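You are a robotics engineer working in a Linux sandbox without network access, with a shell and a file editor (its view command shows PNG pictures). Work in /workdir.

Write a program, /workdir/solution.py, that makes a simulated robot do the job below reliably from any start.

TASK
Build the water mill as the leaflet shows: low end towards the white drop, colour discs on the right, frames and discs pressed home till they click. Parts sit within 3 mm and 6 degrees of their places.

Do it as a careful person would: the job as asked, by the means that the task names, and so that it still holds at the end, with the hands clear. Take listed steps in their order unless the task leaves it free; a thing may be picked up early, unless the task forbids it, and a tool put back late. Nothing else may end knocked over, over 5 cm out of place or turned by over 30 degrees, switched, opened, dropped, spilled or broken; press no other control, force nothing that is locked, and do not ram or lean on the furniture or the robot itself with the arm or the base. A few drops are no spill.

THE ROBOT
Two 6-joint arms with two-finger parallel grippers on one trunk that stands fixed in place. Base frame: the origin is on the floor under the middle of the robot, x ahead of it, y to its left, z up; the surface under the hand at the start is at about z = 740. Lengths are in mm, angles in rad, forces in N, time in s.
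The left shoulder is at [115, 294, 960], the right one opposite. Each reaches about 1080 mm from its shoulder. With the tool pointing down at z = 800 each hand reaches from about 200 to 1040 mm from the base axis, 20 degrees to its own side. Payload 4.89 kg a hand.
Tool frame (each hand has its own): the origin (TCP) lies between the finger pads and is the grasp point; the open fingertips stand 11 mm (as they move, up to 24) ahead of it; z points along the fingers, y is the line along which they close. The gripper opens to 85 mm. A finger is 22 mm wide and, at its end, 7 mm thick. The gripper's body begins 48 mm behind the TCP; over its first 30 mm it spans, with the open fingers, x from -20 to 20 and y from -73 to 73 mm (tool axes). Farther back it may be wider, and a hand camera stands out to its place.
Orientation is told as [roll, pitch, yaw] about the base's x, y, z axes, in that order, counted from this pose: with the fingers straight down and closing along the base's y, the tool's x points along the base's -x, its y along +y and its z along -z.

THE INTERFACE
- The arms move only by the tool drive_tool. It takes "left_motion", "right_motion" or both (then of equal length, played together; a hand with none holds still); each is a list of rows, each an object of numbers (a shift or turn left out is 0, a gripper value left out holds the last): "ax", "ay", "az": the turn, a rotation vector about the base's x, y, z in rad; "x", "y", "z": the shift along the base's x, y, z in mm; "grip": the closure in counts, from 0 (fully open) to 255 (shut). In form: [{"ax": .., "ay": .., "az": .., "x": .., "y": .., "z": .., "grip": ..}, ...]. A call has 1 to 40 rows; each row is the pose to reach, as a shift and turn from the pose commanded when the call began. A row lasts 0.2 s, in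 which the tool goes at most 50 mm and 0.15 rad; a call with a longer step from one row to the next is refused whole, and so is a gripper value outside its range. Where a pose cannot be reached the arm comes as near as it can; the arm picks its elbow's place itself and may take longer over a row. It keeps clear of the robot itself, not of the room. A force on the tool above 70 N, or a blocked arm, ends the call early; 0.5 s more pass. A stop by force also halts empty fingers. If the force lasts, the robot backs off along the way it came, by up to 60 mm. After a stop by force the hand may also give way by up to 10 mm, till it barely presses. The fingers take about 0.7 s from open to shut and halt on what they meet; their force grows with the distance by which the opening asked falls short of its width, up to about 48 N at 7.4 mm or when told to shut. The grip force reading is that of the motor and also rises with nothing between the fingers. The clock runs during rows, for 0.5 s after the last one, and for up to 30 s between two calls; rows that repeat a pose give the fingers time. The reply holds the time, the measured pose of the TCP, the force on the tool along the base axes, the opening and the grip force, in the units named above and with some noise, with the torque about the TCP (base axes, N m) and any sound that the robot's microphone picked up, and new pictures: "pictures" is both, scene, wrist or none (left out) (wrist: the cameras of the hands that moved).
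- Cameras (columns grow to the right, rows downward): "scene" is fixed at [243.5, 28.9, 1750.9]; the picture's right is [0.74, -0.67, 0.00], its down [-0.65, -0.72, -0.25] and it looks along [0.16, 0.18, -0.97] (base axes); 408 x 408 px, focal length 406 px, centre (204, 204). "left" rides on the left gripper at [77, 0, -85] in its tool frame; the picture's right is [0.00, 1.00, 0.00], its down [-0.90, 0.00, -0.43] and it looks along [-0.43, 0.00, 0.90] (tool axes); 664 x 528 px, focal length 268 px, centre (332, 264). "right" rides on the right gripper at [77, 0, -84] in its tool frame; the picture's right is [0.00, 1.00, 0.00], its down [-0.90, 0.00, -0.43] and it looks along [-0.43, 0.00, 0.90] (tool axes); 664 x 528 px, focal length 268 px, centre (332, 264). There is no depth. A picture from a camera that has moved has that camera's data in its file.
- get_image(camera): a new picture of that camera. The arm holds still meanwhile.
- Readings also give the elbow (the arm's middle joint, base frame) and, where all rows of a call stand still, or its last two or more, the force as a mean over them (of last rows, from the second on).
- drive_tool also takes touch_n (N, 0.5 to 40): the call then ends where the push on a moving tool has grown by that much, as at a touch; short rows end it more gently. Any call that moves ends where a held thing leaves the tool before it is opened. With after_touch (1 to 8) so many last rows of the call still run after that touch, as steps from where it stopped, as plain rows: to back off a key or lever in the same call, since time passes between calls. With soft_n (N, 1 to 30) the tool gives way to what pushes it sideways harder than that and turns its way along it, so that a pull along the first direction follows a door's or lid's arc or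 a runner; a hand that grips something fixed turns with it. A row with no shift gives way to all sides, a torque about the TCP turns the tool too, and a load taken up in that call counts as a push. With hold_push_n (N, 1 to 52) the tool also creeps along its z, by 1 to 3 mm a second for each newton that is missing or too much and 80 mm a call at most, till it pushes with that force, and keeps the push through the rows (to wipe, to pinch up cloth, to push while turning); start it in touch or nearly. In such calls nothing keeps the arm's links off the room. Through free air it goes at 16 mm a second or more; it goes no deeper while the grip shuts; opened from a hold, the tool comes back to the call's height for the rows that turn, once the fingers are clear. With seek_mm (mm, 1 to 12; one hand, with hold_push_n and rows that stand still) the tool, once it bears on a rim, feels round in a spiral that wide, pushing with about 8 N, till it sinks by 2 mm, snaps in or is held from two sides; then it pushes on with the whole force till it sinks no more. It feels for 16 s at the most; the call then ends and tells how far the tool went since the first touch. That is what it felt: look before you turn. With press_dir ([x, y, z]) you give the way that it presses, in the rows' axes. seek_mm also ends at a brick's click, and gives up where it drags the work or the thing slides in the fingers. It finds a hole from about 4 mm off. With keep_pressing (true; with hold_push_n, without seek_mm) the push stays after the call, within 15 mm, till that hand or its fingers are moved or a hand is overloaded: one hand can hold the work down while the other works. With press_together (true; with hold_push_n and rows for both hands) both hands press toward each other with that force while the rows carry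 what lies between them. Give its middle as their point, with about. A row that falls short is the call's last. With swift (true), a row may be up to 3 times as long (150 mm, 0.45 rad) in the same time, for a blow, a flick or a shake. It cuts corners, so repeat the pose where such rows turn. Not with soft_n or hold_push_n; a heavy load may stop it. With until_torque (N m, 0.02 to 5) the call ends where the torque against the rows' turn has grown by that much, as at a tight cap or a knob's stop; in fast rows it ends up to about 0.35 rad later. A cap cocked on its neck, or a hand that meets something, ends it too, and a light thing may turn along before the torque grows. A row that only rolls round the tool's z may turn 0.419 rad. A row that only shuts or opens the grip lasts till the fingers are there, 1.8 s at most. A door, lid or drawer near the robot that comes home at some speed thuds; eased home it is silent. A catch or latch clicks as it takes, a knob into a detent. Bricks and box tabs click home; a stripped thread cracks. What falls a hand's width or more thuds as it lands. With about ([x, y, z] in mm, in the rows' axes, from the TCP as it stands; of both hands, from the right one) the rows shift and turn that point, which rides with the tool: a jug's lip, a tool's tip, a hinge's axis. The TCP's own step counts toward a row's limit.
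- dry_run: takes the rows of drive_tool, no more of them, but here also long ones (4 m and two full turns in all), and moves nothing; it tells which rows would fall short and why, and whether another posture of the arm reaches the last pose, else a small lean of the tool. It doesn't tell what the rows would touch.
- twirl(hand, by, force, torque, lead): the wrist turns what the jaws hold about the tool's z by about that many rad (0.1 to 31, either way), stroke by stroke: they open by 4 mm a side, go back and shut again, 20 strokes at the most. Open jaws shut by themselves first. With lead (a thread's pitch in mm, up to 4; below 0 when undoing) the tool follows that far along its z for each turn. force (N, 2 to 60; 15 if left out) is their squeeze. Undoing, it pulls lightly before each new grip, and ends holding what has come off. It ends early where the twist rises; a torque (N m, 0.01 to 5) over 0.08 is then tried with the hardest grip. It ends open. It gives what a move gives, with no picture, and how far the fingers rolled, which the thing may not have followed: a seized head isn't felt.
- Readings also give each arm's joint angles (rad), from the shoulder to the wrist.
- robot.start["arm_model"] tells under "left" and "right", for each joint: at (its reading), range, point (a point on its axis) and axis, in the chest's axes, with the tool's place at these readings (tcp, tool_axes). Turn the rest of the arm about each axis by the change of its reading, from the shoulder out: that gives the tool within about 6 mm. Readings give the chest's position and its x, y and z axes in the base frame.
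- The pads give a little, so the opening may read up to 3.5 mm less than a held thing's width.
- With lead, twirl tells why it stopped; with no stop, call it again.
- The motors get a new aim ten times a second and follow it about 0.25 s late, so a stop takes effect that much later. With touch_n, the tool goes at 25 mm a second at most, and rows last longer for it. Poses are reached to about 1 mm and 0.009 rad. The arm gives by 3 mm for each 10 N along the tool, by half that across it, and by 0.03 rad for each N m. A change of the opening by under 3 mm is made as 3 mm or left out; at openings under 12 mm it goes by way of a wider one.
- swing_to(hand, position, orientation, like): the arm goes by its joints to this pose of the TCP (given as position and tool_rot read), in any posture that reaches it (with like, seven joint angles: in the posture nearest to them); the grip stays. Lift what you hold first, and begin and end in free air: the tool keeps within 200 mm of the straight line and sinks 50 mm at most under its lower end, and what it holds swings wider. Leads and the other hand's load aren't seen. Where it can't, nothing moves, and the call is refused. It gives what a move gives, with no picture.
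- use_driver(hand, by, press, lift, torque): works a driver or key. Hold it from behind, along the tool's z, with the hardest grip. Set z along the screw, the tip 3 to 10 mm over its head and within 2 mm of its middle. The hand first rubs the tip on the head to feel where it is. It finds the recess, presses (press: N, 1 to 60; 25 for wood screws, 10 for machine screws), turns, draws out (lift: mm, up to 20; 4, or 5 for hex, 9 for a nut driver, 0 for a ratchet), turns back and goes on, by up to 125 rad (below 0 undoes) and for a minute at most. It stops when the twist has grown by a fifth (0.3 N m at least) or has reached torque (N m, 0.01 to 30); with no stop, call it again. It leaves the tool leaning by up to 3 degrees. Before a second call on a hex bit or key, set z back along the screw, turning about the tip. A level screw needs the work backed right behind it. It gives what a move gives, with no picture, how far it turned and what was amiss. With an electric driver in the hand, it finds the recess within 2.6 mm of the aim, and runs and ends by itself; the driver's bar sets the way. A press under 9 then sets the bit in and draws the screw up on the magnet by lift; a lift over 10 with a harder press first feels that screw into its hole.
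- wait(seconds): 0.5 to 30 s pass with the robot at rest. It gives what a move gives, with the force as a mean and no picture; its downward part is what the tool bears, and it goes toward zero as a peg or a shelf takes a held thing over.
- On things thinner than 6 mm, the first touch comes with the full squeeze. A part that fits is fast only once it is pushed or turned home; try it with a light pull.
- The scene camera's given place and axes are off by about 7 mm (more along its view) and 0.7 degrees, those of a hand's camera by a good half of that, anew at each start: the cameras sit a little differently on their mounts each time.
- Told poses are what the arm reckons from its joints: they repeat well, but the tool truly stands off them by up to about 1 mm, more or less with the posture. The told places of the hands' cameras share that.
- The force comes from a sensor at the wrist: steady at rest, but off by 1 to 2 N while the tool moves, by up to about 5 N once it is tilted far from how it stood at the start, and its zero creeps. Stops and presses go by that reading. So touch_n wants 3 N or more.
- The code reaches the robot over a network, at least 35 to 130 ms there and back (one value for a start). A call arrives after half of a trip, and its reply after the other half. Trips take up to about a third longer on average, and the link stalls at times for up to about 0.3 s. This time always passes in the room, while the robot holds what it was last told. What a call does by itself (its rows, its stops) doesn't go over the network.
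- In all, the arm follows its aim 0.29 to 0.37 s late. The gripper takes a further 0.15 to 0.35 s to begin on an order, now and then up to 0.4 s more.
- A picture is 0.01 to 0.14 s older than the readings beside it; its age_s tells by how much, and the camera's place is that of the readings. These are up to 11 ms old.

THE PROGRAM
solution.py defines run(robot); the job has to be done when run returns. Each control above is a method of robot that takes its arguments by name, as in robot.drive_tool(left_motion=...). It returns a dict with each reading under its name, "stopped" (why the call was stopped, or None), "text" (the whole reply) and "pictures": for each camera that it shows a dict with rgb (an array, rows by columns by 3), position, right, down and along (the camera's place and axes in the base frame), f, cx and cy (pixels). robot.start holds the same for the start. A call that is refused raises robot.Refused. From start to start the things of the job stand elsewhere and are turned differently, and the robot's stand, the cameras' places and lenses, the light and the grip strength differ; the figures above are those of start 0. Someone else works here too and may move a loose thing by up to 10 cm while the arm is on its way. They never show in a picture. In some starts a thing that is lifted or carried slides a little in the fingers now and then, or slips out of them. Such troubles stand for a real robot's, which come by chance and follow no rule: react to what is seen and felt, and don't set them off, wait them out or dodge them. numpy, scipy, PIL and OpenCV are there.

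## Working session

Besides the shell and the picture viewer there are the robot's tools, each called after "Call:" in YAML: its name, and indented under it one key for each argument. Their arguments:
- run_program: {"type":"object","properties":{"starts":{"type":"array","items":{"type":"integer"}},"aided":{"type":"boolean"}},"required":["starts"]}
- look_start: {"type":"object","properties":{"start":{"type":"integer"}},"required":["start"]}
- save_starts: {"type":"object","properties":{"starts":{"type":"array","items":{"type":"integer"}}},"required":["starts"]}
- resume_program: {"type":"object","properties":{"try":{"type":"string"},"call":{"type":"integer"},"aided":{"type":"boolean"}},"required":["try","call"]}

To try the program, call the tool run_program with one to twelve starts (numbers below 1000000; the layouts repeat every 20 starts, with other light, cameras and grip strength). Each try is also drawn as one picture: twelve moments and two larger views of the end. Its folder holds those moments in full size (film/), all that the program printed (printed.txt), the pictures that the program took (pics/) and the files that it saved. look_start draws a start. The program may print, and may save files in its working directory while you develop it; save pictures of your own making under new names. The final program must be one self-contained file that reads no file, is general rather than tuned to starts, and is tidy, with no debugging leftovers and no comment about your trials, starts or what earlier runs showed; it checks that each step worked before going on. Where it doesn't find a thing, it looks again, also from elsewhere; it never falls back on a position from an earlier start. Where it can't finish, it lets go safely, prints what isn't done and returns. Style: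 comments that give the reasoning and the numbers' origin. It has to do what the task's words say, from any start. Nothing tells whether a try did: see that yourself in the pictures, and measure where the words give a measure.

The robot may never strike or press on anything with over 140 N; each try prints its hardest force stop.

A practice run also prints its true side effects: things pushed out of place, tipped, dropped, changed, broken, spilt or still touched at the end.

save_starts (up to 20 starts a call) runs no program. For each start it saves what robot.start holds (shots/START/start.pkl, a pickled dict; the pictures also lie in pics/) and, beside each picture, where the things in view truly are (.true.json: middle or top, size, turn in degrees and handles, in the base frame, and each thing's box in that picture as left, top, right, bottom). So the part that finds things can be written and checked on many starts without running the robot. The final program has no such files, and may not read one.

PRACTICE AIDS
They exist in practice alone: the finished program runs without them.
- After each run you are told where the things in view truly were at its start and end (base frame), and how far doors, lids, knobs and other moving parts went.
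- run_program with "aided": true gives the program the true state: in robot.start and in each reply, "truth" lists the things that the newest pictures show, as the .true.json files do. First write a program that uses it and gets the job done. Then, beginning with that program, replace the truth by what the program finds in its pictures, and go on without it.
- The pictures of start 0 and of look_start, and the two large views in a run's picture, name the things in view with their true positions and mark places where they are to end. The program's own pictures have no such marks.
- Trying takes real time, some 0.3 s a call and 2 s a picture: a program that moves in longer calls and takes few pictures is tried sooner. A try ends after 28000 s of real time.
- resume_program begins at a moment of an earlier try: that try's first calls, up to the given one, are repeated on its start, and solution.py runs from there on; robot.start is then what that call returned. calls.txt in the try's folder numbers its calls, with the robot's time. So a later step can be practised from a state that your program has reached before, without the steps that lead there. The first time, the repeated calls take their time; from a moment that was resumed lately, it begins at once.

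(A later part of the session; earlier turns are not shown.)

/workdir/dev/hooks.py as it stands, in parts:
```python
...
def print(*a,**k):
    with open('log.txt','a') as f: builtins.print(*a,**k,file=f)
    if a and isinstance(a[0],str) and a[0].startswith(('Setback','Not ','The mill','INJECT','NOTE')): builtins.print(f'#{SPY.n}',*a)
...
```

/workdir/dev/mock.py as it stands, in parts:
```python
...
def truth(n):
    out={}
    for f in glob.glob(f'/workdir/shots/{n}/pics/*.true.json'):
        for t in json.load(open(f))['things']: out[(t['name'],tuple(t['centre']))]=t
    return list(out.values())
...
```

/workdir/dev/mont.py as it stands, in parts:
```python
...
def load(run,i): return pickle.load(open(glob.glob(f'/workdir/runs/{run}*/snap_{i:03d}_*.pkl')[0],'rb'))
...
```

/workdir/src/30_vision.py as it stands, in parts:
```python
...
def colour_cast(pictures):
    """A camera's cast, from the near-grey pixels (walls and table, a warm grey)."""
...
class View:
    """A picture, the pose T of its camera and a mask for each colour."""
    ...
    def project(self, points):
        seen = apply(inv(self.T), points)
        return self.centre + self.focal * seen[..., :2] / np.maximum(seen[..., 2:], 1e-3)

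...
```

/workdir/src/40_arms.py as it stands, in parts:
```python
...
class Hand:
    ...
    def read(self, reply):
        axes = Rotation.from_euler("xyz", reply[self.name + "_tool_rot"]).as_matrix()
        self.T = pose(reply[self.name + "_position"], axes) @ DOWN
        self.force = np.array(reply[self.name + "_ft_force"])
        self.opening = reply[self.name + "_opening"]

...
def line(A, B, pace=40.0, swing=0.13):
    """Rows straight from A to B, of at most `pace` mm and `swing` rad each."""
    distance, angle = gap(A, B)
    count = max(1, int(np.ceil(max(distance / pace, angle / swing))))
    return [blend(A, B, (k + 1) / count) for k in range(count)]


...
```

```bash
cd /workdir && cat > /tmp/a.py <<'E'
exec(open('dev/mock.py').read().split("if __name__")[0])
from scipy.ndimage import map_coordinates, gaussian_filter1d
rows=[]; ims=[]
for n in range(20):
    st=pickle.load(open(f'shots/{n}/start.pkl','rb')); pic=st['pictures']['scene']; v=View(pic,colour_cast([pic]))
    tr={t['name']:t for t in truth(n)}; b=tr['mill basin']['centre']; wt=tr['wheel tray']['centre']; ft=tr.get('frame tray',{}).get('centre',[0,0])
    xs=np.arange(0,1500,4.); ys=np.arange(900,-500,-4.)
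    P=np.stack([*np.meshgrid(xs,ys),np.full((len(ys),len(xs)),740.)],-1).reshape(-1,3)
    uv=v.project(P); im=np.stack([map_coordinates(pic['rgb'][...,c].astype(float),[uv[:,1],uv[:,0]],order=1) for c in range(3)],-1).reshape(len(ys),len(xs),3).astype('uint8').copy()
    oy=round((wt[1]-450+11)/50)*50-11
    for x in range(0,1500,100): cv2.line(im,(x//4,0),(x//4,12),(255,0,255) if x%500 else (0,255,0),1)
    # front edge: the strongest rise in yellowness along x, over the rows beside the basin
    yel=(im[...,0].astype(float)+im[...,1])/2-0.5*im[...,2]
    sel=(ys>b[1]-100)&(ys<b[1]+100); prof=gaussian_filter1d(np.median(yel[sel],0),1,order=1); m=xs<b[0]-100
    edge=xs[m][prof[m].argmax()]
    cv2.line(im,(int(edge/4),0),(int(edge/4),60),(255,0,0),1)
    print(n,'edge',edge,'oven',tr.get('mini oven door',{}).get('centre'),'oy',oy,'basin',b[:2],'wt',wt[:2],'ft',ft[:2],'leaf',tr.get('water mill leaflet',{}).get('centre'),tr.get('water mill leaflet',{}).get('yaw'))
    ims.append(im[::1,:280])
W=np.vstack([np.hstack(ims[k*5:k*5+5]) for k in range(4)]); Image.fromarray(W).save('m.png')
E
python3 /tmp/a.py
```

```text
0 edge 244.0 oven None oy -561 basin [511.0, 165.0] wt [512.0, -96.0] ft [488.0, 426.0] leaf [824.0, 190.0, 873.0] -92.0
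1 edge 392.0 oven None oy -561 basin [552.0, 149.0] wt [601.0, -120.0] ft [624.0, 425.0] leaf None None
2 edge 404.0 oven [677.0, -361.0, 1053.0] oy -361 basin [621.0, 365.0] wt [618.0, 77.0] ft [613.0, 626.0] leaf None None
3 edge 384.0 oven [677.0, -361.0, 1053.0] oy -361 basin [576.0, 363.0] wt [657.0, 101.0] ft [592.0, 629.0] leaf None None
4 edge 340.0 oven None oy -561 basin [568.0, 155.0] wt [561.0, -98.0] ft [594.0, 405.0] leaf None None
5 edge 296.0 oven None oy -561 basin [518.0, 155.0] wt [560.0, -103.0] ft [544.0, 420.0] leaf [866.0, 101.0, 873.0] -90.0
6 edge 548.0 oven [827.0, -511.0, 1053.0] oy -511 basin [750.0, 197.0] wt [803.0, -70.0] ft [733.0, 457.0] leaf None None
7 edge 248.0 oven None oy -511 basin [491.0, 226.0] wt [447.0, -60.0] ft [484.0, 487.0] leaf [822.0, 122.0, 873.0] -90.0
8 edge 248.0 oven None oy -561 basin [450.0, 143.0] wt [473.0, -119.0] ft [518.0, 409.0] leaf [801.0, 109.0, 873.0] -88.0
9 edge 296.0 oven None oy -561 basin [526.0, 151.0] wt [493.0, -104.0] ft [516.0, 429.0] leaf [864.0, 171.0, 873.0] -94.0
10 edge 408.0 oven None oy -561 basin [604.0, 153.0] wt [585.0, -109.0] ft [590.0, 414.0] leaf None None
11 edge 416.0 oven [677.0, -361.0, 1053.0] oy -361 basin [616.0, 354.0] wt [656.0, 88.0] ft [578.0, 620.0] leaf None None
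12 edge 308.0 oven None oy -511 basin [560.0, 207.0] wt [490.0, -72.0] ft [536.0, 489.0] leaf [842.0, 141.0, 873.0] -100.0
13 edge 384.0 oven [677.0, -361.0, 1053.0] oy -361 basin [638.0, 358.0] wt [603.0, 94.0] ft [593.0, 640.0] leaf None None
14 edge 500.0 oven [777.0, -361.0, 1053.0] oy -361 basin [735.0, 357.0] wt [676.0, 98.0] ft [0, 0] leaf None None
15 edge 108.0 oven None oy -411 basin [687.0, 301.0] wt [622.0, 29.0] ft [667.0, 571.0] leaf None None
16 edge 340.0 oven None oy -511 basin [555.0, 205.0] wt [565.0, -63.0] ft [563.0, 471.0] leaf None None
17 edge 204.0 oven None oy -461 basin [418.0, 255.0] wt [412.0, -5.0] ft [404.0, 524.0] leaf [724.0, 327.0, 873.0] -84.0
18 edge 304.0 oven None oy -561 basin [537.0, 165.0] wt [472.0, -107.0] ft [506.0, 435.0] leaf [843.0, 98.0, 873.0] -101.0
19 edge 208.0 oven None oy -561 basin [394.0, 146.0] wt [412.0, -118.0] ft [385.0, 419.0] leaf [742.0, 67.0, 873.0] -80.0
```

View /workdir/m.png

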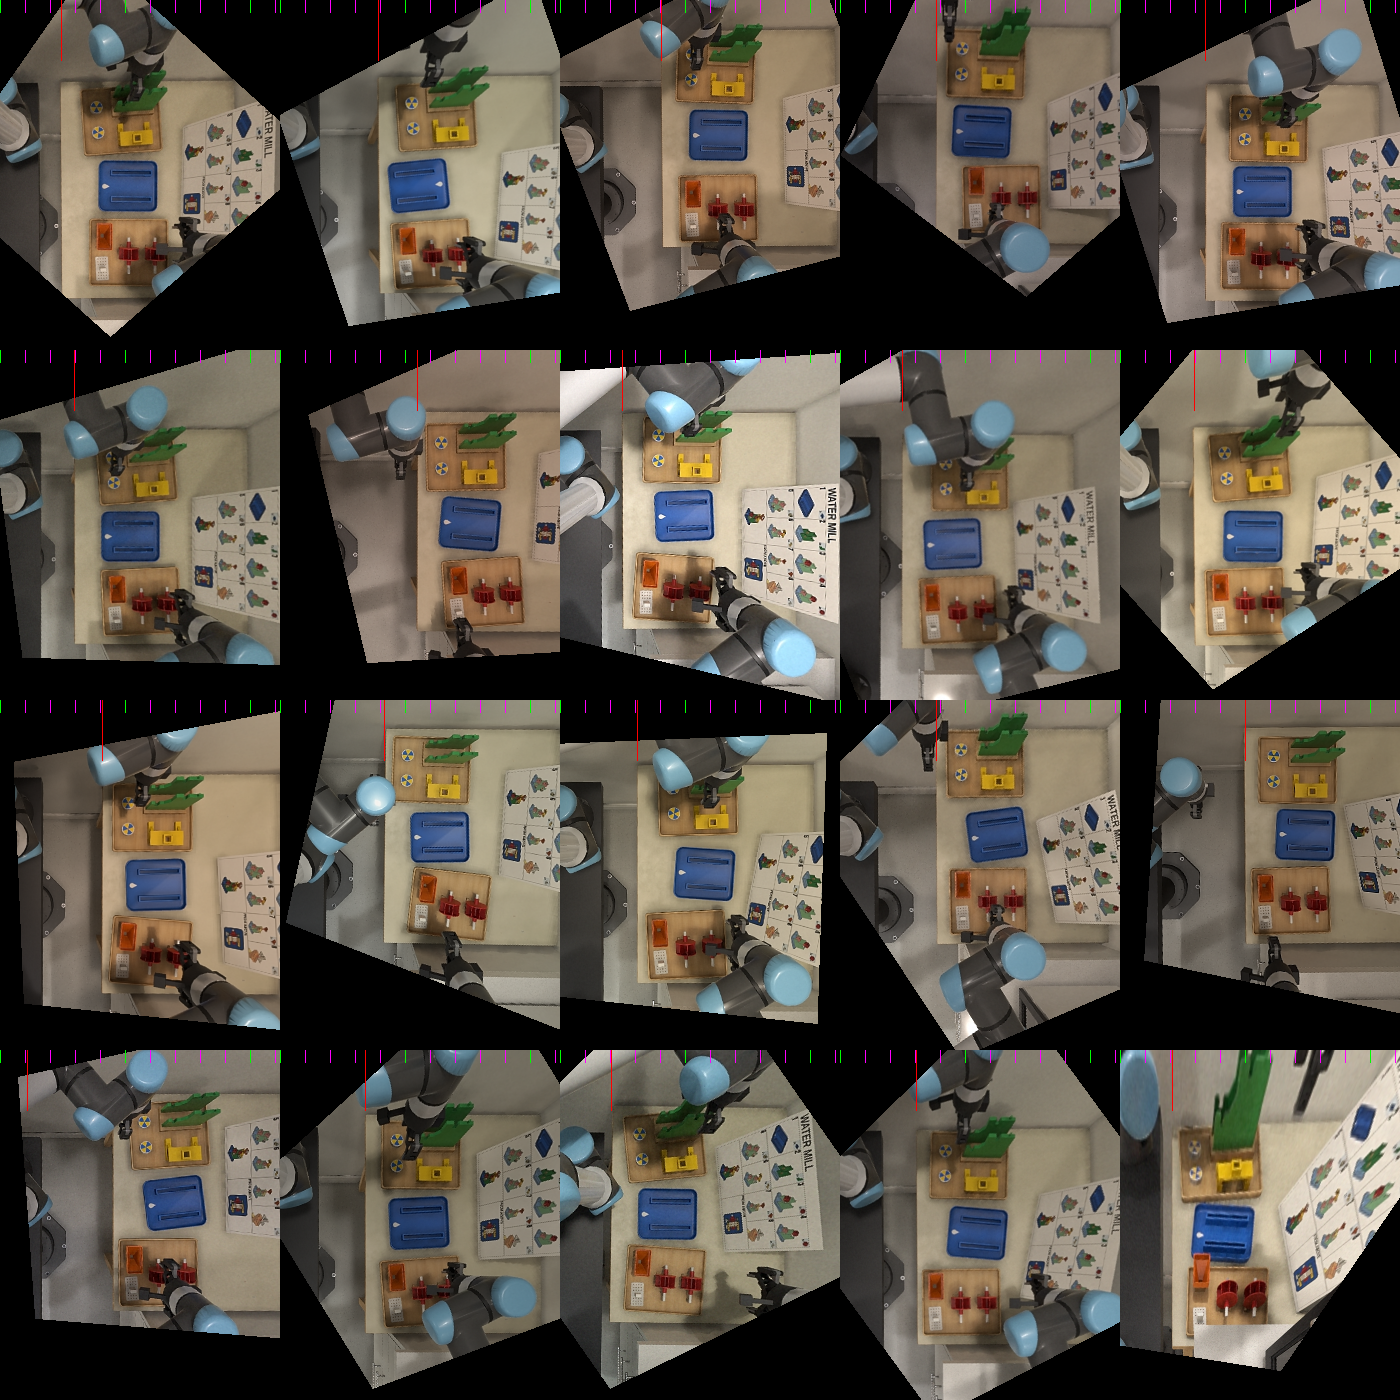

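```bash
cd /workdir
cp -r src /tmp/src_v55; cat src/30_vision.py
```

```text
# -------------------------------------------------------------------- vision

def colour_cast(pictures):
    """A camera's cast, from the near-grey pixels (walls and table, a warm grey)."""
    pixels = np.vstack([p["rgb"].reshape(-1, 3) for p in pictures]).astype(np.float32)
    high, low = pixels.max(1), pixels.min(1)
    grey = pixels[(high > 70) & (high < 245) & (low > 0.68 * high)]
    if len(grey) < 500:
        return np.ones(3)
    return np.median(grey / grey.mean(1, keepdims=True), axis=0) / [1.07, 1.01, 0.92]


def grown(mask, pixels):
    size = 2 * int(pixels) + 1
    return cv2.dilate(mask, cv2.getStructuringElement(cv2.MORPH_ELLIPSE, (size, size)))


def closed(mask, pixels):
    return -grown(-grown(mask, pixels), pixels)


class View:
    """A picture, the pose T of its camera and a mask for each colour."""

    def __init__(self, picture, cast, mount=np.eye(4)):
        axes = np.array([picture["right"], picture["down"], picture["along"]]).T
        self.told = pose(picture["position"], Rotation.from_matrix(axes).as_matrix())
        self.mount, self.T = mount, self.told @ mount
        self.focal = picture["f"]
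        self.centre = np.array([picture["cx"], picture["cy"]]) - 0.5
        self.image = picture["rgb"].astype(np.float32)
        self.size = np.array(self.image.shape[1::-1])
        self.hiders, self.pads = [], None
        smooth = (cv2.GaussianBlur(self.image, (0, 0), 0.6) / cast).astype(np.float32)
        hue, sat, val = cv2.split(cv2.cvtColor(smooth, cv2.COLOR_RGB2HSV))
        hue, light = (hue + 30) % 360 - 30, np.percentile(val, 75)
        # The limits lie in the gaps between the parts' hues and saturations.
        masks = {"red": (hue < 13) & (sat > 0.42),
                 "orange": (hue > 9) & (hue < 29) & (sat > 0.5 + 0.03 * np.maximum(hue - 22, 0)),
                 "yellow": (hue > 37) & (hue < 62) & (sat > 0.42),
                 "green": (hue > 68) & (hue < 200) & (sat > 0.2),       # teal where it mirrors the basin
                 "blue": (hue > 205) & (hue < 255) & (sat > 0.22),
                 "dark": (val < 0.48 * light) & (sat < 0.33),
                 "white": (val > 0.42 * light) & (sat < 0.29),     # also in shade; so is the table
                 "bright": (val > 0.8 * light) & (sat < 0.145)}    # white that faces up; the table is not
        masks["wood"] = (hue > 21) & (hue <= 37) & (sat > 0.31) & (val > 50) & ~masks["orange"]
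        masks["pie"] = masks["blue"] | masks["yellow"]
        masks["hiding"] = np.any([masks[c] for c in ("dark", "red", "orange", "yellow", "green")], axis=0)
        masks["hole"] = val < 0.7 * cv2.morphologyEx(val, cv2.MORPH_CLOSE, np.ones((15, 15), np.uint8))
        self.masks = {name: mask.astype(np.float32) for name, mask in masks.items()}

    def project(self, points):
        seen = apply(inv(self.T), points)
        return self.centre + self.focal * seen[..., :2] / np.maximum(seen[..., 2:], 1e-3)

    def rays(self, pixels):
        flat = (pixels - self.centre) / self.focal
        return np.insert(flat, 2, 1.0, axis=-1) @ self.T[:3, :3].T

    def slopes(self, points, normals):
        """How the pixels of some points move along their normals as the points move (base axes)."""
        seen = apply(inv(self.T), points)
        depth = np.maximum(seen[..., 2:], 20)
        away = -(normals * seen[..., :2]).sum(-1, keepdims=True) / depth
        return self.focal / depth * np.concatenate([normals, away], axis=-1) @ self.T[:3, :3].T

    def shows(self, pixels, margin=0):
        return ((pixels > margin) & (pixels < self.size - 1 - margin)).all(-1)

    def read(self, image, points, beyond):
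        """An image's values at some points; `beyond` for those out of view."""
        pixels = self.project(points)
        index = np.clip(pixels + 0.5, 0, self.size - 1).astype(int)
        return np.where(self.shows(pixels), image[index[..., 1], index[..., 0]], beyond)

    def share(self, colour, points):
        return self.read(self.masks[colour], points, 0.0).mean()

    def covered(self, pixels, colour):
        """Which pixels show the gripper, or a part of another colour, in front of whatever is there."""
        u, v = np.clip(pixels + 0.5, 0, self.size - 1).astype(int).T
        return self.masks["hiding"][v, u] > self.masks[colour][v, u]

    def scale_at(self, point):
        """Pixels for each mm at a point."""
        return self.focal / max(apply(inv(self.T), point)[2], 50.0)

    def evidence(self, shape, point, slack=0.0):
        """An image that is 1 within `slack` mm of where a shape near the point may show, else -1.

        Other parts may hide it, so they count for little; the grippers hide whatever is there.
        """
        masks, scale = self.masks, self.scale_at(point)
        own = masks[shape.colour]
        if shape is DISC:
            # Only the discs have blue and yellow side by side.
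            own = grown(own, 2 * scale + 1) * grown(masks["blue"], 22 * scale) * grown(masks["yellow"], 22 * scale)
        elif shape is STRAINER:
            # The strainer is nearly as pale as the table, but has small dark holes.
            grey = self.image.mean(2)
            filled = closed(grey, 5 * scale)
            spots = ((grey < 0.8 * filled) & (filled > 70)).astype(np.uint8)
            _, labels, stats, _ = cv2.connectedComponentsWithStats(spots)
            small = (stats[:, 2:4].max(1) < 9 * scale + 2) & (stats[:, 4] > 3 * scale ** 2)
            holes = small[labels].astype(np.float32)
            own = np.maximum(own, grown(holes, 1.5 * scale)) * grown(holes, 16 * scale)
        hidden = 0.8 * masks["hiding"] + 0.5 * grown(-grown(-masks["dark"], 4), 4)
        return np.where(grown(own, slack * scale) > 0, 1.0, hidden - 1).astype(np.float32)

    def outline(self, things, tints):
        """A mask of where the pieces of some colours of some things are in the picture."""
        mask = np.zeros(self.image.shape[:2], np.float32)
        for thing in things:
            for corners, tint in zip(thing.shape.pieces, thing.shape.tints):
                if tint in tints and apply(inv(self.T) @ thing.T, corners)[:, 2].min() > 20:
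                    pixels = self.project(apply(thing.T, corners)).round().astype(np.int32)
                    cv2.fillConvexPoly(mask, cv2.convexHull(pixels), 1)
        return mask

    def stray(self, shape, known, point):
        """A mask of a shape's colour where none of the known things accounts for it."""
        scale, mask = self.scale_at(point), np.zeros(self.image.shape[:2], np.float32)
        for tint in shape.patch_tints:
            colour = {"white": "bright", "pie": "yellow"}.get(tint, tint)
            alike = ("yellow", "pie") if colour == "yellow" else (tint, "pie") if tint == "white" else (tint,)
            mask = np.maximum(mask, self.masks[colour] - grown(self.outline(known, alike), 3 * scale + 1))
        mask = grown(-grown(-mask, 1), 1)
        # A disc's blue sectors and a strainer's holes are filled in.
        return closed(mask, 8 * scale) if "white" in shape.patch_tints else mask


def visible_edges(view, thing, others):
    """The edge points of a thing that a view shows.

    Returns the points (in the thing's axes), their outward normals in the
    picture, their colours, which of them are silhouettes, and which of those
    stand against another colour.
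    """
    shape, T = thing.shape, thing.T
    eye = apply(inv(T), view.T[:3, 3])
    sight = unit(eye - shape.points)
    a, b = (shape.n1 * sight).sum(1), (shape.n2 * sight).sum(1)
    silhouette = a * b < 0
    crease = (a > 0.12) & (b > 0.12) & ((shape.n1 * shape.n2).sum(1) < 0.82)
    i = np.flatnonzero((silhouette | crease) & (np.abs((shape.tangents * sight).sum(1)) < 0.97))
    outward, bisector = unit(np.cross(shape.tangents[i], sight[i])), unit(shape.n1[i] + shape.n2[i])
    outward *= np.sign((outward * bisector).sum(1, keepdims=True))
    points = shape.points[i] + shape.rounding[i] * np.where(silhouette[i, None], outward, bisector)
    pixels = view.project(apply(T, points))
    along = unit(view.project(apply(T, points + 0.1 * shape.tangents[i])) - pixels)
    normals = np.c_[-along[:, 1], along[:, 0]]
    normals *= np.sign((normals * (view.project(apply(T, points + 0.1 * outward)) - pixels)).sum(1, keepdims=True))
    depth = apply(inv(view.T) @ T, points)[:, 2]
    seen = view.shows(pixels, 4) & (depth > 20)
    seen &= (shape.colours[i] != "hole") | (depth < view.focal)     # further off they blur
    seen &= shape.depth(eye, points - eye, 0.08)[0] > 1 - 1 / norm(points - eye, axis=1)
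    points, pixels, normals, depth = points[seen], pixels[seen], normals[seen], depth[seen]
    colours, silhouette = shape.colours[i][seen], silhouette[i][seen]
    seen, border = np.ones(len(points), bool), silhouette.copy()
    for other, side in itertools.product([thing, *others], (-2.5, 2.5)):
        rays = view.rays(pixels + side * normals) @ other.T[:3, :3]
        behind, tint = other.shape.depth(apply(inv(other.T), view.T[:3, 3]), rays)
        if other is not thing:
            seen &= behind > depth - 1
        if side > 0:
            border &= tint != colours
    return points[seen], normals[seen], colours[seen], silhouette[seen], border[seen]


def find_edges(view, pixels, normals, colours, border, reach):
    """How far along each normal the picture has its edge, and how surely (0 to 1).

    An edge counts only with the thing's colour on its inner side, and one to
    another colour counts more than one of mere shading.
    """
    offsets = np.arange(-reach - 3, reach + 3.1, 0.5)
    line = pixels[:, None] + offsets[None, :, None] * normals[:, None]

    def sample(image, where, how=cv2.INTER_LINEAR):
        return cv2.remap(image, where.astype(np.float32), None, how, borderMode=cv2.BORDER_REPLICATE)

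    sideways = np.c_[-normals[:, 1], normals[:, 0]][:, None]
    profile = sum(sample(view.image, line + k * sideways, cv2.INTER_CUBIC) for k in (-1, 0, 1)) / 3
    own = np.zeros(line.shape[:2])
    for colour in set(colours):
        own[colours == colour] = sample(view.masks[colour], line[colours == colour])
    # An edge to something dark is one of the gripper; but a disc's rim, round its face, is as dark in shade.
    dark = sample(view.masks["dark"], line) * ~np.isin(colours, ("dark", "hole", "pie"))[:, None]
    # Each step is taken over 1.5 px, its two sides are read 2.25 px from its middle.
    steps = norm(profile[:, 6:-3] - profile[:, 3:-6], axis=2) / (profile.mean((1, 2))[:, None] + 25)
    where = offsets[:-9] + 2.25
    inner, outer = np.maximum(own[:, :-9], own[:, 2:-7]), own[:, 9:]
    trust = inner * (1 - np.maximum(dark[:, :-9], dark[:, 9:]))
    merit = np.minimum(steps, 0.5 + 0.2 * steps) * trust * np.exp(-(where / reach) ** 2)
    merit *= 1 + np.where(border[:, None], 1 - outer, 0.5 * (outer - 1))
    rows, last = np.arange(len(pixels)), len(where) - 2
    k = np.clip(merit.argmax(1), 1, last)
    for _ in range(3):
        k = np.clip(k + (steps[rows, k + 1] > steps[rows, k]) - 1 * (steps[rows, k - 1] > steps[rows, k]), 1, last)
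    before, peak, after = (steps[rows, k + d] for d in (-1, 0, 1))
    between = np.clip(0.5 * (before - after) / np.minimum(before - 2 * peak + after, -1e-6), -1, 1)
    sure = np.clip((peak - 0.07) / 0.25, 0, 1) * trust[rows, k] * (peak >= np.maximum(before, after))
    if reach > 4:   # far off, only a change of colour can be told from its neighbours
        sure *= border * (1 - outer[rows, k])
    return where[k] + 0.5 * between, sure


class Body:
    """Things that move as one, by how much they may (sigma, in the anchor's axes).

    After a fit, `count` is the number of their silhouette's points in view, and
    `support` the share of these that the pictures bear out.
    """

    def __init__(self, things, anchor, sigma):
        self.things, self.anchor, self.sigma = things, anchor.copy(), np.array(sigma, float)
        self.held_at = [inv(anchor) @ thing.T for thing in things]
        self.x, self.support, self.count = np.zeros(6), 0.0, 0
        axis = things[0].shape.axis
        if axis is not None:    # a round thing's turn about its own axis does not show, and must not drift
            self.sigma[3:][np.abs(self.held_at[0][:3, axis]) > 0.9] = 1e-4

    def move(self, x):
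        self.x = x
        for thing, T in zip(self.things, self.held_at):
            thing.T = self.anchor @ step(x) @ T


RESTING = (15, 15, 0.5, 0.003, 0.003, 0.2)   # free to slide on what it stands on
IN_HAND = (6, 1, 6, 0.02, 0.15, 0.02)        # free to slide and turn between the pads
LYING = (8, 8, 8, 0.15, 0.15, 0.15)          # anyhow
VIEW_SLACK = np.array([0.4, 0.4, 0.4, 0.001, 0.001, 0.001])     # the arm's error, pose to pose
MOUNT_SLACK = np.array([5, 5, 5, 0.008, 0.008, 0.008])          # the camera on its mount


def resting(things, height):
    """Things that stand level, the first at a known height, and may have slid."""
    level = levelled(things[0].T)
    level[2, 3] = height
    change = level @ inv(things[0].T)
    for thing in things:
        thing.T = change @ thing.T
    return Body(things, level, RESTING)


def floating(thing, sigma):
    """A thing that may be off in any way about its middle."""
    return Body([thing], pose(thing.middle, thing.T[:3, :3]), sigma)


def fit(views, bodies, others=(), reaches=(6, 4, 3, 2, 2), calibrate=False):
    """Moves the bodies until their edges lie on those of the pictures.

    Gauss-Newton, with the search for edges narrowing to the given reaches in
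    pixels. With `calibrate` the camera's mount is fitted too, and returned.
    """
    things = [thing for body in bodies for thing in body.things]
    scene = things + [other for other in others if other not in things]
    slack = [body.sigma for body in bodies] + [VIEW_SLACK] * len(views)
    sigma = np.concatenate(slack + [MOUNT_SLACK if calibrate else np.full(6, 1e-6)])
    x = np.concatenate([body.x for body in bodies] + [np.zeros(6 * len(views) + 6)])
    sightings = [(v, b, thing) for v in range(len(views)) for b, body in enumerate(bodies) for thing in body.things]
    if calibrate:   # the hand's own pads stand at a known place, close to the camera
        sightings += [(v, None, view.pads) for v, view in enumerate(views)]
    edges = {}
    for round_, reach in enumerate(reaches):
        normal, gradient = np.diag(sigma ** -2.0), -x / sigma ** 2
        tally = np.zeros((len(bodies), 2))
        for v, b, thing in sightings:
            view = views[v]
            if round_ % 2 == 0:
                hiders = [] if b is None else [t for t in scene if t is not thing] + view.hiders
                edges[v, thing] = visible_edges(view, thing, hiders)
            points, normals, colours, silhouette, border = edges[v, thing]
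            if len(points) < 5:
                continue
            world = apply(thing.T, points)
            seen = apply(inv(view.T), world)
            wide = reach * (2 if b is None and reach > 4 else 1)
            pixels = view.project(world)
            miss, sure = find_edges(view, pixels, normals, colours, border, wide)
            slope = view.slopes(world, normals) @ view.T[:3, :3]
            jacobian = np.zeros((len(points), len(x)))
            jacobian[:, 6 * (len(bodies) + v):][:, :6] = jacobian[:, -6:] = -np.c_[slope, np.cross(seen, slope)]
            if b is not None:
                body = bodies[b]
                slope = slope @ view.T[:3, :3].T @ body.anchor[:3, :3]
                lever = apply(inv(body.anchor), world) - body.x[:3]
                jacobian[:, 6 * b:6 * b + 6] = np.c_[slope, np.cross(lever, slope)]
                counted = silhouette & ((colours == "hole") | ~view.covered(pixels - 2 * normals, thing.shape.colour))
                tally[b] += ((sure > 0.2) & (np.abs(miss) < 1.2))[counted].sum(), counted.sum()
            weight = sure / (1 + (miss / (0.3 * wide)) ** 2)
            normal += jacobian.T @ (jacobian * weight[:, None])
            gradient += jacobian.T @ (weight * miss)
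        x = x + np.linalg.solve(normal, gradient)
        parts = x.reshape(-1, 6)
        for body, part, (good, total) in zip(bodies, parts, tally):
            body.move(part)
            body.support, body.count = good / max(total, 1), int(total)
        for view, part in zip(views, parts[len(bodies):]):
            view.T = view.told @ view.mount @ step(parts[-1]) @ step(part)
    return views[0].mount @ step(parts[-1])


def best_poses(view, shape, poses, count, apart, least=0.0):
    """Those of many poses in which most of the shape falls on its colour."""
    middle = poses[:, :3, 3].mean(0)
    blur = max(0.1 * apart * view.scale_at(middle), 0.7)
    image = cv2.GaussianBlur(view.evidence(shape, middle, 0.2 * apart), (0, 0), blur)

    def placed(points):
        return points @ poses[:, :3, :3].transpose(0, 2, 1) + poses[:, None, :3, 3]

    def rate(points):
        # Among poses that lie within the colour, the one that fills most of it wins.
        pixels = view.project(points)
        u, v = (pixels - pixels.mean(1, keepdims=True)).transpose(2, 0, 1)
        area = np.sqrt(np.abs((u * u).mean(1) * (v * v).mean(1) - (u * v).mean(1) ** 2))
        within = view.read(image, points, -0.2).mean(1)
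        return np.where(within > least, within * np.sqrt(area), -1)

    # Every fifth point is enough to sort out the hopeless poses, which are nearly all.
    poses = poses[np.argsort(-rate(placed(shape.inside[::5])))[:3000]]
    points = placed(shape.inside)
    scores = rate(points)
    chosen = []
    while len(chosen) < count and scores.max() > 0:
        k = scores.argmax()
        chosen.append(poses[k])
        scores[norm(points - points[k], axis=2).mean(1) < apart] = -1
    return chosen


def poses_around(T, radius, headings, spacing):
    """A grid of poses, shifted along the table and turned about the vertical."""
    line = np.arange(-int(radius / spacing), radius / spacing + 0.01) * spacing
    offsets = np.array([(x, y, 0) for x in line for y in line if np.hypot(x, y) <= radius + 0.1])
    poses = np.repeat([pose(T[:3, 3], spun("z", h)[:3, :3] @ T[:3, :3]) for h in headings], len(offsets), axis=0)
    poses[:, :3, 3] += np.tile(offsets, (len(headings), 1))
    return poses


def search(view, shape, poses, others=(), count=4, apart=14.0, sigma=RESTING, anchor=None):
    """The things of a shape that a view shows at or near some poses, with their support, best first."""
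    found = []
    for T in best_poses(view, shape, poses, count, apart):
        thing = Thing(shape, T)
        body = Body([thing], levelled(T) if anchor is None else anchor, sigma)
        fit([view], [body], others, (10, 8, 6, 4, 3, 2))
        view.T = view.told @ view.mount
        if body.count * body.support >= 15:
            found.append((body.support, thing))
    return sorted(found, key=lambda pair: -pair[0])


def blobs(mask):
    """The connected patches of a mask as (area, middle, mask), the largest first."""
    _, labels, stats, middles = cv2.connectedComponentsWithStats(mask.astype(np.uint8))
    for k in 1 + np.argsort(-stats[1:, 4]):
        yield stats[k, 4], middles[k], labels == k


class Patch:
    """What a view shows of a part that lies anyhow near a point."""

    COMPASS = unit(circle(1, 20))

    def __init__(self, view, shape, known, near):
        self.view, scale = view, view.scale_at(near)
        stray = view.stray(shape, known, near)
        self.own = np.zeros_like(stray)
        for area, middle, mask in itertools.islice(blobs(stray), 12):
            if norm(middle - view.project(near)) < (shape.radius + 30) * scale and \
                    40 < area / scale ** 2 < 6 * shape.radius ** 2:
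                self.own[mask] = 1
        if not self.own.any():
            return
        # The part may also be behind other things, and its white sides show no better than the table.
        hidden = np.maximum(view.masks["hiding"] * (1 - self.own), view.outline(known, ("white", "pie")))
        self.allowed = np.maximum(self.own, closed(np.maximum(self.own, hidden), 2))
        if "white" in shape.patch_tints:
            self.allowed = np.maximum(self.allowed, grown(self.own, 14 * scale) * (1 - view.masks["blue"]))
        outside = cv2.distanceTransform((self.allowed == 0).astype(np.uint8), cv2.DIST_L2, 5)
        self.distance = cv2.GaussianBlur(outside, (0, 0), 1)
        self.downhill = np.dstack(np.gradient(self.distance)[::-1])
        # How far it reaches in each direction, and whether it may go on unseen there.
        pixels = np.argwhere(self.own)[:, ::-1]
        furthest = pixels[(pixels @ self.COMPASS.T).argmax(0)]
        self.middle, self.reach = pixels.mean(0), (furthest * self.COMPASS).sum(1)
        beyond = grown(-grown(-self.allowed * (1 - self.own), 2), 4)
        self.cut = (beyond[furthest[:, 1], furthest[:, 0]] > 0) | ~view.shows(furthest, 3)

    def pulls(self, points, tolerance):
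        """How the patch pulls on sets of points: the points, directions in the picture, pixels, weights.

        Points outside it are pulled in. The outermost ones are pulled to its rim, but
        less so from further inside than `tolerance`, since a second part may share the patch.
        """
        pixels = self.view.project(points)
        index = np.clip(pixels + 0.5, 0, self.view.size - 1).astype(int)
        outside = self.distance[index[..., 1], index[..., 0]] * self.view.shows(pixels)
        reaches = pixels @ self.COMPASS.T
        outermost = np.take_along_axis(points, reaches.argmax(1)[..., None], axis=1)
        excess = reaches.max(1) - self.reach
        weight = np.where(excess > 0, np.where(self.cut, 0.02, 1.0), 1 / (1 + (excess / tolerance) ** 2))
        return (np.hstack([points, outermost]),
                np.hstack([self.downhill[index[..., 1], index[..., 0]], np.tile(self.COMPASS, (len(points), 1, 1))]),
                np.hstack([outside, excess]), np.hstack([(outside > 0) / (1 + outside / tolerance), weight]))

    def likeness(self, thing):
        """The overlap of the patch and a thing's outline, as a share of both together."""
        outline = self.view.outline([thing], thing.shape.patch_tints)
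        excess = (outline * (1 - 0.8 * self.allowed - 0.2 * self.own)).sum()
        overlap = (outline * self.own).sum() / (self.own.sum() + excess + 1)
        if thing.shape is DISC:     # only its colours tell its face from its back
            face = thing.T[:3, 2] @ (self.view.T[:3, 3] - thing.middle) > 0
            pie = self.view.share("pie", apply(thing.T, np.insert(circle(12, 16), 2, DISC_THICK * face, axis=1)))
            overlap *= 1 - 0.6 * abs(pie - face)
        return overlap


def crossing(patches, near):
    """The point where the lines of sight through the middles of some patches meet."""
    normal, target = 1e-3 * np.eye(3), 1e-3 * near
    for patch in patches:
        ray = unit(patch.view.rays(patch.middle))
        across = np.eye(3) - np.outer(ray, ray)
        normal, target = normal + across, target + across @ patch.view.T[:3, 3]
    return np.linalg.solve(normal, target)


def tumble(patches, shape, near, starts=600):
    """Different poses in which a shape matches its patches, the best first.

    The shape starts turned in many ways, and the patches pull on it (Gauss-Newton).
    """
    axes = Rotation.random(starts, random_state=0).as_matrix()
    middles = np.tile(crossing(patches, near), (starts, 1))
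    for tolerance in np.geomspace(40, 2, 30):
        points = (shape.patch_points - shape.middle) @ axes.transpose(0, 2, 1) + middles[:, None]
        normal, gradient, cost = 0.1 * np.diag([1, 1, 1] + [shape.radius ** 2 / 4] * 3), 0, 0
        for patch in patches:
            pulled, directions, miss, weight = patch.pulls(points, tolerance)
            slope = patch.view.slopes(pulled, directions)
            jacobian = np.concatenate([slope, np.cross(pulled - middles[:, None], slope)], axis=2)
            weighted = (jacobian * weight[..., None]).transpose(0, 2, 1)
            normal, gradient = normal + weighted @ jacobian, gradient + weighted @ miss[..., None]
            cost = cost + np.log1p(weight * miss ** 2).sum(1)
        change = -np.linalg.solve(normal, gradient)[..., 0]
        middles, axes = middles + change[:, :3], turn(change[:, 3:]) @ axes
    distinct, outlines = [], []
    for k in np.argsort(cost):
        T = pose(middles[k] - axes[k] @ shape.middle, axes[k])
        points = apply(T, shape.skin)
        if points[:, 2].min() > TABLE - 10 and len(distinct) < 12 and \
                all(cKDTree(points).query(other)[0].max() > 0.12 * shape.radius for other in outlines):
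            distinct.append(T)
            outlines.append(points)
    return distinct
```

```bash
cd /workdir && cat src/10_geometry.py src/20_shapes.py
```

```text
"""Builds the toy water mill in the order of its leaflet.

Every part is found by fitting a model of its edges to the pictures of a hand
camera. A held part and the place where it goes are fitted in the same picture,
so that the errors of the camera's mount and of the arm cancel. Lengths are in
mm, angles in rad unless a name or a call says degrees, and poses are 4 x 4
matrices in the base frame.
"""
import functools
import itertools

import cv2
import numpy as np
from numpy.linalg import inv, norm
from scipy.spatial import ConvexHull, cKDTree
from scipy.spatial.transform import Rotation

UP = np.array([0.0, 0.0, 1.0])
TABLE = 740.0           # height of the table, from the robot's description
TRAY_FLOOR = TABLE + 5  # the trays' floors are 5 mm thick


class Trouble(Exception):
    """A step did not work; the message says what was seen or felt."""


# ------------------------------------------------------------------ geometry

def unit(v):
    v = np.asarray(v, float)
    return v / np.maximum(norm(v, axis=-1, keepdims=True), 1e-12)


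def pose(place=(0, 0, 0), axes=None):
    T = np.eye(4)
    T[:3, 3] = place
    if axes is not None:
        T[:3, :3] = axes
    return T


def turn(vector):
    return Rotation.from_rotvec(vector).as_matrix()


def turn_of(axes):
    return Rotation.from_matrix(axes).as_rotvec()


def shift(x=0.0, y=0.0, z=0.0):
    return pose((x, y, z))


def spun(axis, degrees):
    """The pose that turns about the axis "x", "y" or "z"."""
    return pose(axes=Rotation.from_euler(axis, degrees, degrees=True).as_matrix())


def step(x):
    """The pose made of a shift x[:3] and a rotation vector x[3:]."""
    return pose(x[:3], turn(x[3:]))


def apply(T, points):
    return np.asarray(points, float) @ T[:3, :3].T + T[:3, 3]


def gap(A, B):
    """Distance and angle between two poses."""
    return norm(A[:3, 3] - B[:3, 3]), norm(turn_of(A[:3, :3] @ B[:3, :3].T))


def heading(T):
    """Direction of a pose's x axis on the table, in degrees."""
    return np.degrees(np.arctan2(T[1, 0], T[0, 0]))


def levelled(T):
    """The upright pose with the same place and heading."""
    return shift(*T[:3, 3]) @ spun("z", heading(T))


def box(x0, x1, y0, y1, z0, z1):
    return np.array(list(itertools.product((x0, x1), (y0, y1), (z0, z1))), float)


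def prism(outline, axis, low, high):
    outline = np.asarray(outline, float)
    return np.vstack([np.insert(outline, axis, end, axis=1) for end in (low, high)])


def circle(radius, sides, centre=(0, 0)):
    """A polygon whose sides stray equally to both sides of the circle."""
    t = np.arange(sides) * 2 * np.pi / sides
    return np.c_[np.cos(t), np.sin(t)] * radius * (1 + (np.pi / sides) ** 2 / 4) + centre


def rounded(half_x, half_y, radius):
    """A rectangle with round corners."""
    corners = [(1, 1), (-1, 1), (-1, -1), (1, -1)]
    return np.array([(sx * (half_x - radius) + radius * np.cos(t),
                      sy * (half_y - radius) + radius * np.sin(t))
                     for k, (sx, sy) in enumerate(corners)
                     for t in (k + np.linspace(0, 1, 5)) * np.pi / 2])


def spread(points, count):
    """Some of the points, as far from each other as may be."""
    chosen, distances = [], norm(points - points.mean(0), axis=1)
    for _ in range(count):
        chosen.append(points[distances.argmax()])
        distances = np.minimum(distances, norm(points - chosen[-1], axis=1))
    return np.array(chosen)


def faces(corners):
    """Planes (outward normal, offset) of the convex hull of some points."""
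    return np.unique(ConvexHull(corners).equations.round(5), axis=0)


# -------------------------------------------------------------------- shapes

class Shape:
    """A solid made of convex pieces, with points sampled along its edges.

    A piece is (corners, colour, radius of its edges); one without a radius hides
    what is behind it, but its edges are not looked for. `blocks` are a few convex
    hulls that cover the solid, for keeping the arms clear of it. Only a shape
    with a main `colour` can be searched for. A round one has an `axis` (0 to 2).
    """

    def __init__(self, name, pieces, colour=None, blocks=None, spacing=2.5, axis=None):
        self.name, self.colour, self.axis = name, colour, axis
        self.pieces = [corners for corners, _, _ in pieces]
        self.planes = [faces(corners) for corners in self.pieces]
        self.tints = np.array([tint for _, tint, _ in pieces] + ["nothing"])
        self.centres = np.array([corners.mean(0) for corners in self.pieces])
        self.radii = np.array([norm(c - c.mean(0), axis=1).max() for c in self.pieces])
        self.blocks = [faces(corners) for corners in blocks] if blocks else self.planes
        self.corners = np.vstack(self.pieces)
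        self.middle = (self.corners.min(0) + self.corners.max(0)) / 2
        self.radius = norm(self.corners - self.middle, axis=1).max()
        if colour:
            self._sample_edges(pieces, spacing)
            self._sample_inside([c for c, tint, radius in pieces if tint == colour and radius is not None])
            self.skin = spread(np.vstack([self.corners, self.points]), 70)
            # What makes up its patch of colour in a picture: all but a wheel's axle.
            self.patch_tints = (colour, "white") if colour == "pie" else (colour,)
            patch = np.vstack([c for c, tint, _ in pieces if tint in self.patch_tints])
            self.patch_points = np.vstack([spread(patch[ConvexHull(patch).vertices], 32), spread(self.inside, 16)])

    def _sample_edges(self, pieces, spacing):
        rows, colours = [], []
        for k, (corners, colour, radius) in enumerate(pieces):
            if radius is None:
                continue
            hull = ConvexHull(corners)
            for i, j in itertools.product(range(len(hull.simplices)), range(3)):
                other = hull.neighbors[i, j]
                n1, n2 = hull.equations[i, :3], hull.equations[other, :3]
                if other < i or n1 @ n2 > 0.9999:
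                    continue
                a, b = corners[np.delete(hull.simplices[i], j)]
                count = max(1, int(norm(b - a) / spacing))
                for t in (np.arange(count) + 0.5) / count:
                    rows.append(np.r_[a + t * (b - a), unit(b - a), n1, n2,
                                      radius * (n1 @ n2 < 0.85), k])
                    colours.append(colour)
        rows = np.array(rows)
        points, n1, n2, radius = rows[:, :3], rows[:, 6:9], rows[:, 9:12], rows[:, 12:13]
        cosine = (n1 * n2).sum(1, keepdims=True)
        # An edge where two pieces join is no edge of the solid.
        real = np.ones(len(rows), bool)
        for a, b in ((n1, n2), (n2, n1)):
            probe = points + 0.15 * a - 0.1 * unit(b - cosine * a)
            for k, planes in enumerate(self.planes):
                inside = (probe @ planes[:, :3].T + planes[:, 3] < 0).all(1)
                real &= ~inside | (rows[:, 13] == k)
        # A rounded edge is kept as the axis of its rounding.
        self.points = (points - radius * (n1 + n2) / (1 + cosine))[real]
        self.tangents, self.n1, self.n2 = rows[real, 3:6], n1[real], n2[real]
        self.rounding, self.colours = radius[real], np.array(colours)[real]

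    def _sample_inside(self, pieces):
        """Points in the solid's main colour, most of them close to its edges."""
        rng = np.random.default_rng(0)
        near_edges = (self.points - 0.7 * unit(self.n1 + self.n2))[self.colours == self.colour]
        corners = np.vstack(pieces)
        between = corners[rng.integers(len(corners), size=(2000, 2))]
        share = rng.random((2000, 1))
        between = between[:, 0] * share + between[:, 1] * (1 - share)
        solid = np.any([(between @ p[:, :3].T + p[:, 3] < 0).all(1) for p in self.planes], axis=0)
        self.inside = np.vstack([rng.permutation(near_edges)[:70], between[solid][:30]])

    def depth(self, eye, rays, shrink=0.0):
        """For each ray the t at which eye + t * ray first meets the solid, and its colour there."""
        first, piece = np.full(len(rays), np.inf), np.full(len(rays), -1)
        towards = self.centres - eye
        miss = (towards ** 2).sum(1) - (unit(rays) @ towards.T) ** 2
        near = miss < self.radii ** 2
        for k in np.flatnonzero(near.any(0)):
            planes, i = self.planes[k], np.flatnonzero(near[:, k])
            slope = rays[i] @ planes[:, :3].T
            with np.errstate(divide="ignore", invalid="ignore"):
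                t = -(planes[:, :3] @ eye + planes[:, 3] + shrink) / slope
            enter = np.where(slope < 0, t, 0).max(1)
            leave = np.where(slope >= 0, t, np.inf).min(1)
            hit = (enter < leave) & (enter < first[i])
            first[i[hit]], piece[i[hit]] = enter[hit], k
        return first, self.tints[piece]


def ring(outer, inner, low, high, colour, radius):
    """The pieces of a wall between two outlines."""
    return [(prism([outer[i - 1], outer[i], inner[i], inner[i - 1]], 2, low, high), colour, radius)
            for i in range(len(outer))]


def well(centre, outer, inner, low, high, colour):
    """The four walls round a rectangular hole, given by half sizes."""
    (a, b), (c, d) = outer, inner
    walls = [box(-a, a, -b, -d, low, high), box(-a, a, d, b, low, high),
             box(-a, -c, -d, d, low, high), box(c, a, -d, d, low, high)]
    return [(wall + [*centre, 0], colour, 0.3) for wall in walls]


def pan(half_x, half_y, wall, floor, top):
    """Blocks for a floor with a rim; the floor's lies 1.5 mm low, for fingers to work close to it."""
    walls = well((0, 0), (half_x, half_y), (half_x - wall, half_y - wall), 0, top, None)
    return [corners for corners, _, _ in walls] + [box(-half_x, half_x, -half_y, half_y, 0, floor - 1.5)]


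# The sizes below were measured on the parts, by fitting these models to close
# pictures from several sides. The mill's axes are the basin's: x runs from the
# white drop to the high end, so "right", seen from the drop, is -y.
SLOT_X, SLOT_Y = 12.0, 52.0         # middles of the two slots
BASIN_FLOOR, SLOT_FLOOR, SLOT_TOP = 3.0, 8.0, 25.0
DROP_X = -88.0                      # middle of the white drop
FRAME_TOP = 160.0
NOTCHES = [(-52.0, 62.6, 85.0), (18.0, 138.0, FRAME_TOP)]   # x, floor, top; lower one first
RACK_Y = (-28.5, 28.5)
PIN_X, PIN_TOP = 55.0, 174.0
WHEEL_RADIUS, WHEEL_HALF = 38.0, 22.4
AXLE_RADIUS, LONG_END, SHORT_END = 5.0, -78.0, 60.0
DISC_RADIUS, DISC_THICK, DISC_BORE = 24.0, 16.0, 13.0
HOLE_X, COLLAR_X, COLLAR_TOP = 35.0, -25.0, 55.7            # in the bridge
HOPPER_TOP, HOPPER_NECK = 72.0, 17.4
STRAINER_SEAT, TAB_TOP = 56.0, 36.0                         # in the hopper; of the strainer


def basin_shape():
    pieces = [(prism(rounded(113, 98, 23), 2, 0, BASIN_FLOOR), "blue", None)]
    for y in (-SLOT_Y, SLOT_Y):
        pieces += well((SLOT_X, y), (80.8, 11.6), (75.5, 6.4), BASIN_FLOOR, SLOT_TOP, "blue")
    drop = np.vstack([circle(9.2, 16, (-90, 0)), [(-70.3, 0)]])
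    pieces.append((prism(drop, 2, BASIN_FLOOR + 0.1, BASIN_FLOOR + 0.4), "white", 0))
    outer, inner = rounded(115, 100, 25), rounded(113, 98, 23)
    pieces += ring(outer, inner, 19, 21, "blue", 0.5) + ring(outer, inner, BASIN_FLOOR, 19, "blue", None)
    blocks = [box(SLOT_X - 81, SLOT_X + 81, y - 12, y + 12, 0, SLOT_TOP) for y in (-SLOT_Y, SLOT_Y)]
    return Shape("basin", pieces, "blue", blocks + pan(115, 100, 8, BASIN_FLOOR, 21))


def frame_pieces():
    """Origin in the middle of the foot, low end at -x; cut into upright strips."""
    (low_x, low_floor, low), (high_x, high_floor, top) = NOTCHES
    half, bevel = 5.7, 3.6
    a, b, c, d = low_x - half, low_x + half, high_x - half, high_x + half
    strips = [[(-75, low - 4), (-71, low), (a - bevel, low), (a, low - bevel)],
              [(a, low_floor), (b, low_floor)],
              [(b, low - bevel), (b + bevel, low), (-30, low)],
              [(-30, low), (-14, 110)],
              [(-14, top - 2.5), (-11.5, top), (c - bevel, top), (c, top - bevel)],
              [(c, high_floor), (d, high_floor)],
              [(d, top - bevel), (d + bevel, top), (72.5, top), (75, top - 2.5)]]
    pieces = [(prism([(s[0][0], 0), *s, (s[-1][0], 0)], 1, -6, 6), "green", 0.8) for s in strips]
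    return pieces + [(prism(circle(3.8, 16, (PIN_X, 0)), 2, top - 1, PIN_TOP), "green", 1.5)]


def wheel_shape():
    """Origin in the middle, the axle along y with its long end at -y."""
    plate, inner = circle(WHEEL_RADIUS, 48), WHEEL_HALF - 3.2
    hub, axle = prism(circle(8, 24), 1, -45, 45), prism(circle(AXLE_RADIUS, 24), 1, LONG_END, SHORT_END)
    pieces = [(prism(plate, 1, -WHEEL_HALF, -inner), "red", 0.5),
              (prism(plate, 1, inner, WHEEL_HALF), "red", 0.5),
              (prism(circle(WHEEL_RADIUS - 4, 16), 1, 0.5 - inner, inner - 0.5), "red", None),
              (hub, "red", 0.5), (axle, "white", 0.8)]
    blocks = [prism(circle(WHEEL_RADIUS, 12), 1, -WHEEL_HALF, WHEEL_HALF),
              box(-8, 8, LONG_END, SHORT_END, -8, 8)]
    return Shape("wheel", pieces, "red", blocks, spacing=2.0, axis=1)


def disc_shape():
    """Origin in the middle of the back, the coloured face towards +z."""
    pieces = [(prism(circle(DISC_RADIUS, 48), 2, 0, DISC_THICK), "white", 0.8),
              (prism(circle(22, 48), 2, DISC_THICK + 0.2, DISC_THICK + 0.3), "pie", 0)]
    return Shape("disc", pieces, "pie", [prism(circle(DISC_RADIUS, 24), 2, 0, DISC_THICK)], axis=2)


def bridge_shape():
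    """Origin between the soles of the rails, the deck towards -x."""
    pieces = [(box(-47, 7, -62, 62, 35.5, 41.5), "yellow", 0.3)]
    for y in (-SLOT_Y, SLOT_Y):
        pieces.append((box(-37, 47, y - 10, y + 10, 0, 18), "yellow", 0.4))
        pieces.append((prism([(-37, 18), (28, 18), (7, 35.5), (-37, 35.5)], 1, y - 5, y + 5), "yellow", None))
    pieces += well((COLLAR_X, 0), (17, 17), (10.7, 10.7), 41.5, COLLAR_TOP, "yellow")
    return Shape("bridge", pieces, "yellow", spacing=2.0)


def hopper_shape():
    """Origin at the end of the spout, the long side along y. Its inner edges show poorly."""
    rim, skin, inner = (rounded(28 - depth, 50 - depth, 5 - depth) for depth in (0, 0.3, 2))
    funnel = np.vstack([np.insert(rim, 2, 54, axis=1), np.insert(rounded(11.5, 10.6, 1), 2, HOPPER_NECK, axis=1)])
    pieces = ring(rim, skin, 54, HOPPER_TOP, "orange", 1) + ring(skin, inner, 54, HOPPER_TOP, "orange", None)
    spout = box(-10, 10, -10, 10, 0, HOPPER_NECK)
    pieces += [(funnel, "orange", 0), (spout, "orange", None)]
    walls = [corners for corners, _, _ in well((0, 0), (28, 50), (26, 48), 54, HOPPER_TOP, "orange")]
    return Shape("hopper", pieces, "orange", walls + [funnel, spout], spacing=2.0)


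def strainer_shape():
    """Origin under the middle of the plate, the long side along y."""
    plate, tab = prism(rounded(24.5, 46.5, 4), 2, 0, 4), box(-13, 13, -7, 7, 4, TAB_TOP)
    holes = [(prism(circle(2, 8, centre), 2, 4.16, 4.2), "hole", 0)
             for centre in itertools.product((-15, -5, 5, 15), (-38, -27, -16, 16, 27, 38))]
    return Shape("strainer", [(plate, "white", 0.3), (tab, "white", None)] + holes, "white", [plate, tab], spacing=2.0)


def tray_shape():
    outer, inner = rounded(150, 128, 12), rounded(145, 123, 7)
    pieces = ring(outer, inner, 0, 18, "wood", 1.5) + [(prism(inner, 2, 0, 5), "wood", None)]
    return Shape("tray", pieces, "wood", pan(155, 132, 10, 5, 19), spacing=6.0)


BASIN, TRAY, FRAME = basin_shape(), tray_shape(), Shape("frame", frame_pieces(), "green")
WHEEL, DISC, BRIDGE = wheel_shape(), disc_shape(), bridge_shape()
HOPPER, STRAINER = hopper_shape(), strainer_shape()

# The wooden stands on the trays, each in the axes of what it holds.
RACK = Shape("rack", [(box(-84, 84, -49, 49, -4, 16), "wood", None)])
CHOCKS = Shape("chocks", [(box(-24, 24, -30, 30, -42, -33), "wood", None)])
SOCKET = Shape("socket", [(box(-20, 20, -20, 20, -3, 16), "wood", None)])
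# In the rack one frame hides the other, so they are sought as one.
FRAME_PAIR = Shape("frames", [(corners + [0, y, 0], *rest) for y in RACK_Y for corners, *rest in frame_pieces()]
                   + [(RACK.corners, "wood", None)], "green")


class Thing:
    """A shape at a pose T.

    `level` tells that it stands as it was laid out, `fast` that it has clicked home.
    """

    def __init__(self, shape, T, level=True):
        self.shape, self.T, self.level, self.fast = shape, T, level, False

    @property
    def place(self):
        return self.T[:3, 3]

    @property
    def middle(self):
        return apply(self.T, self.shape.middle)

    def blocks(self):
        back = inv(self.T)
        return [planes @ back for planes in self.shape.blocks]
```

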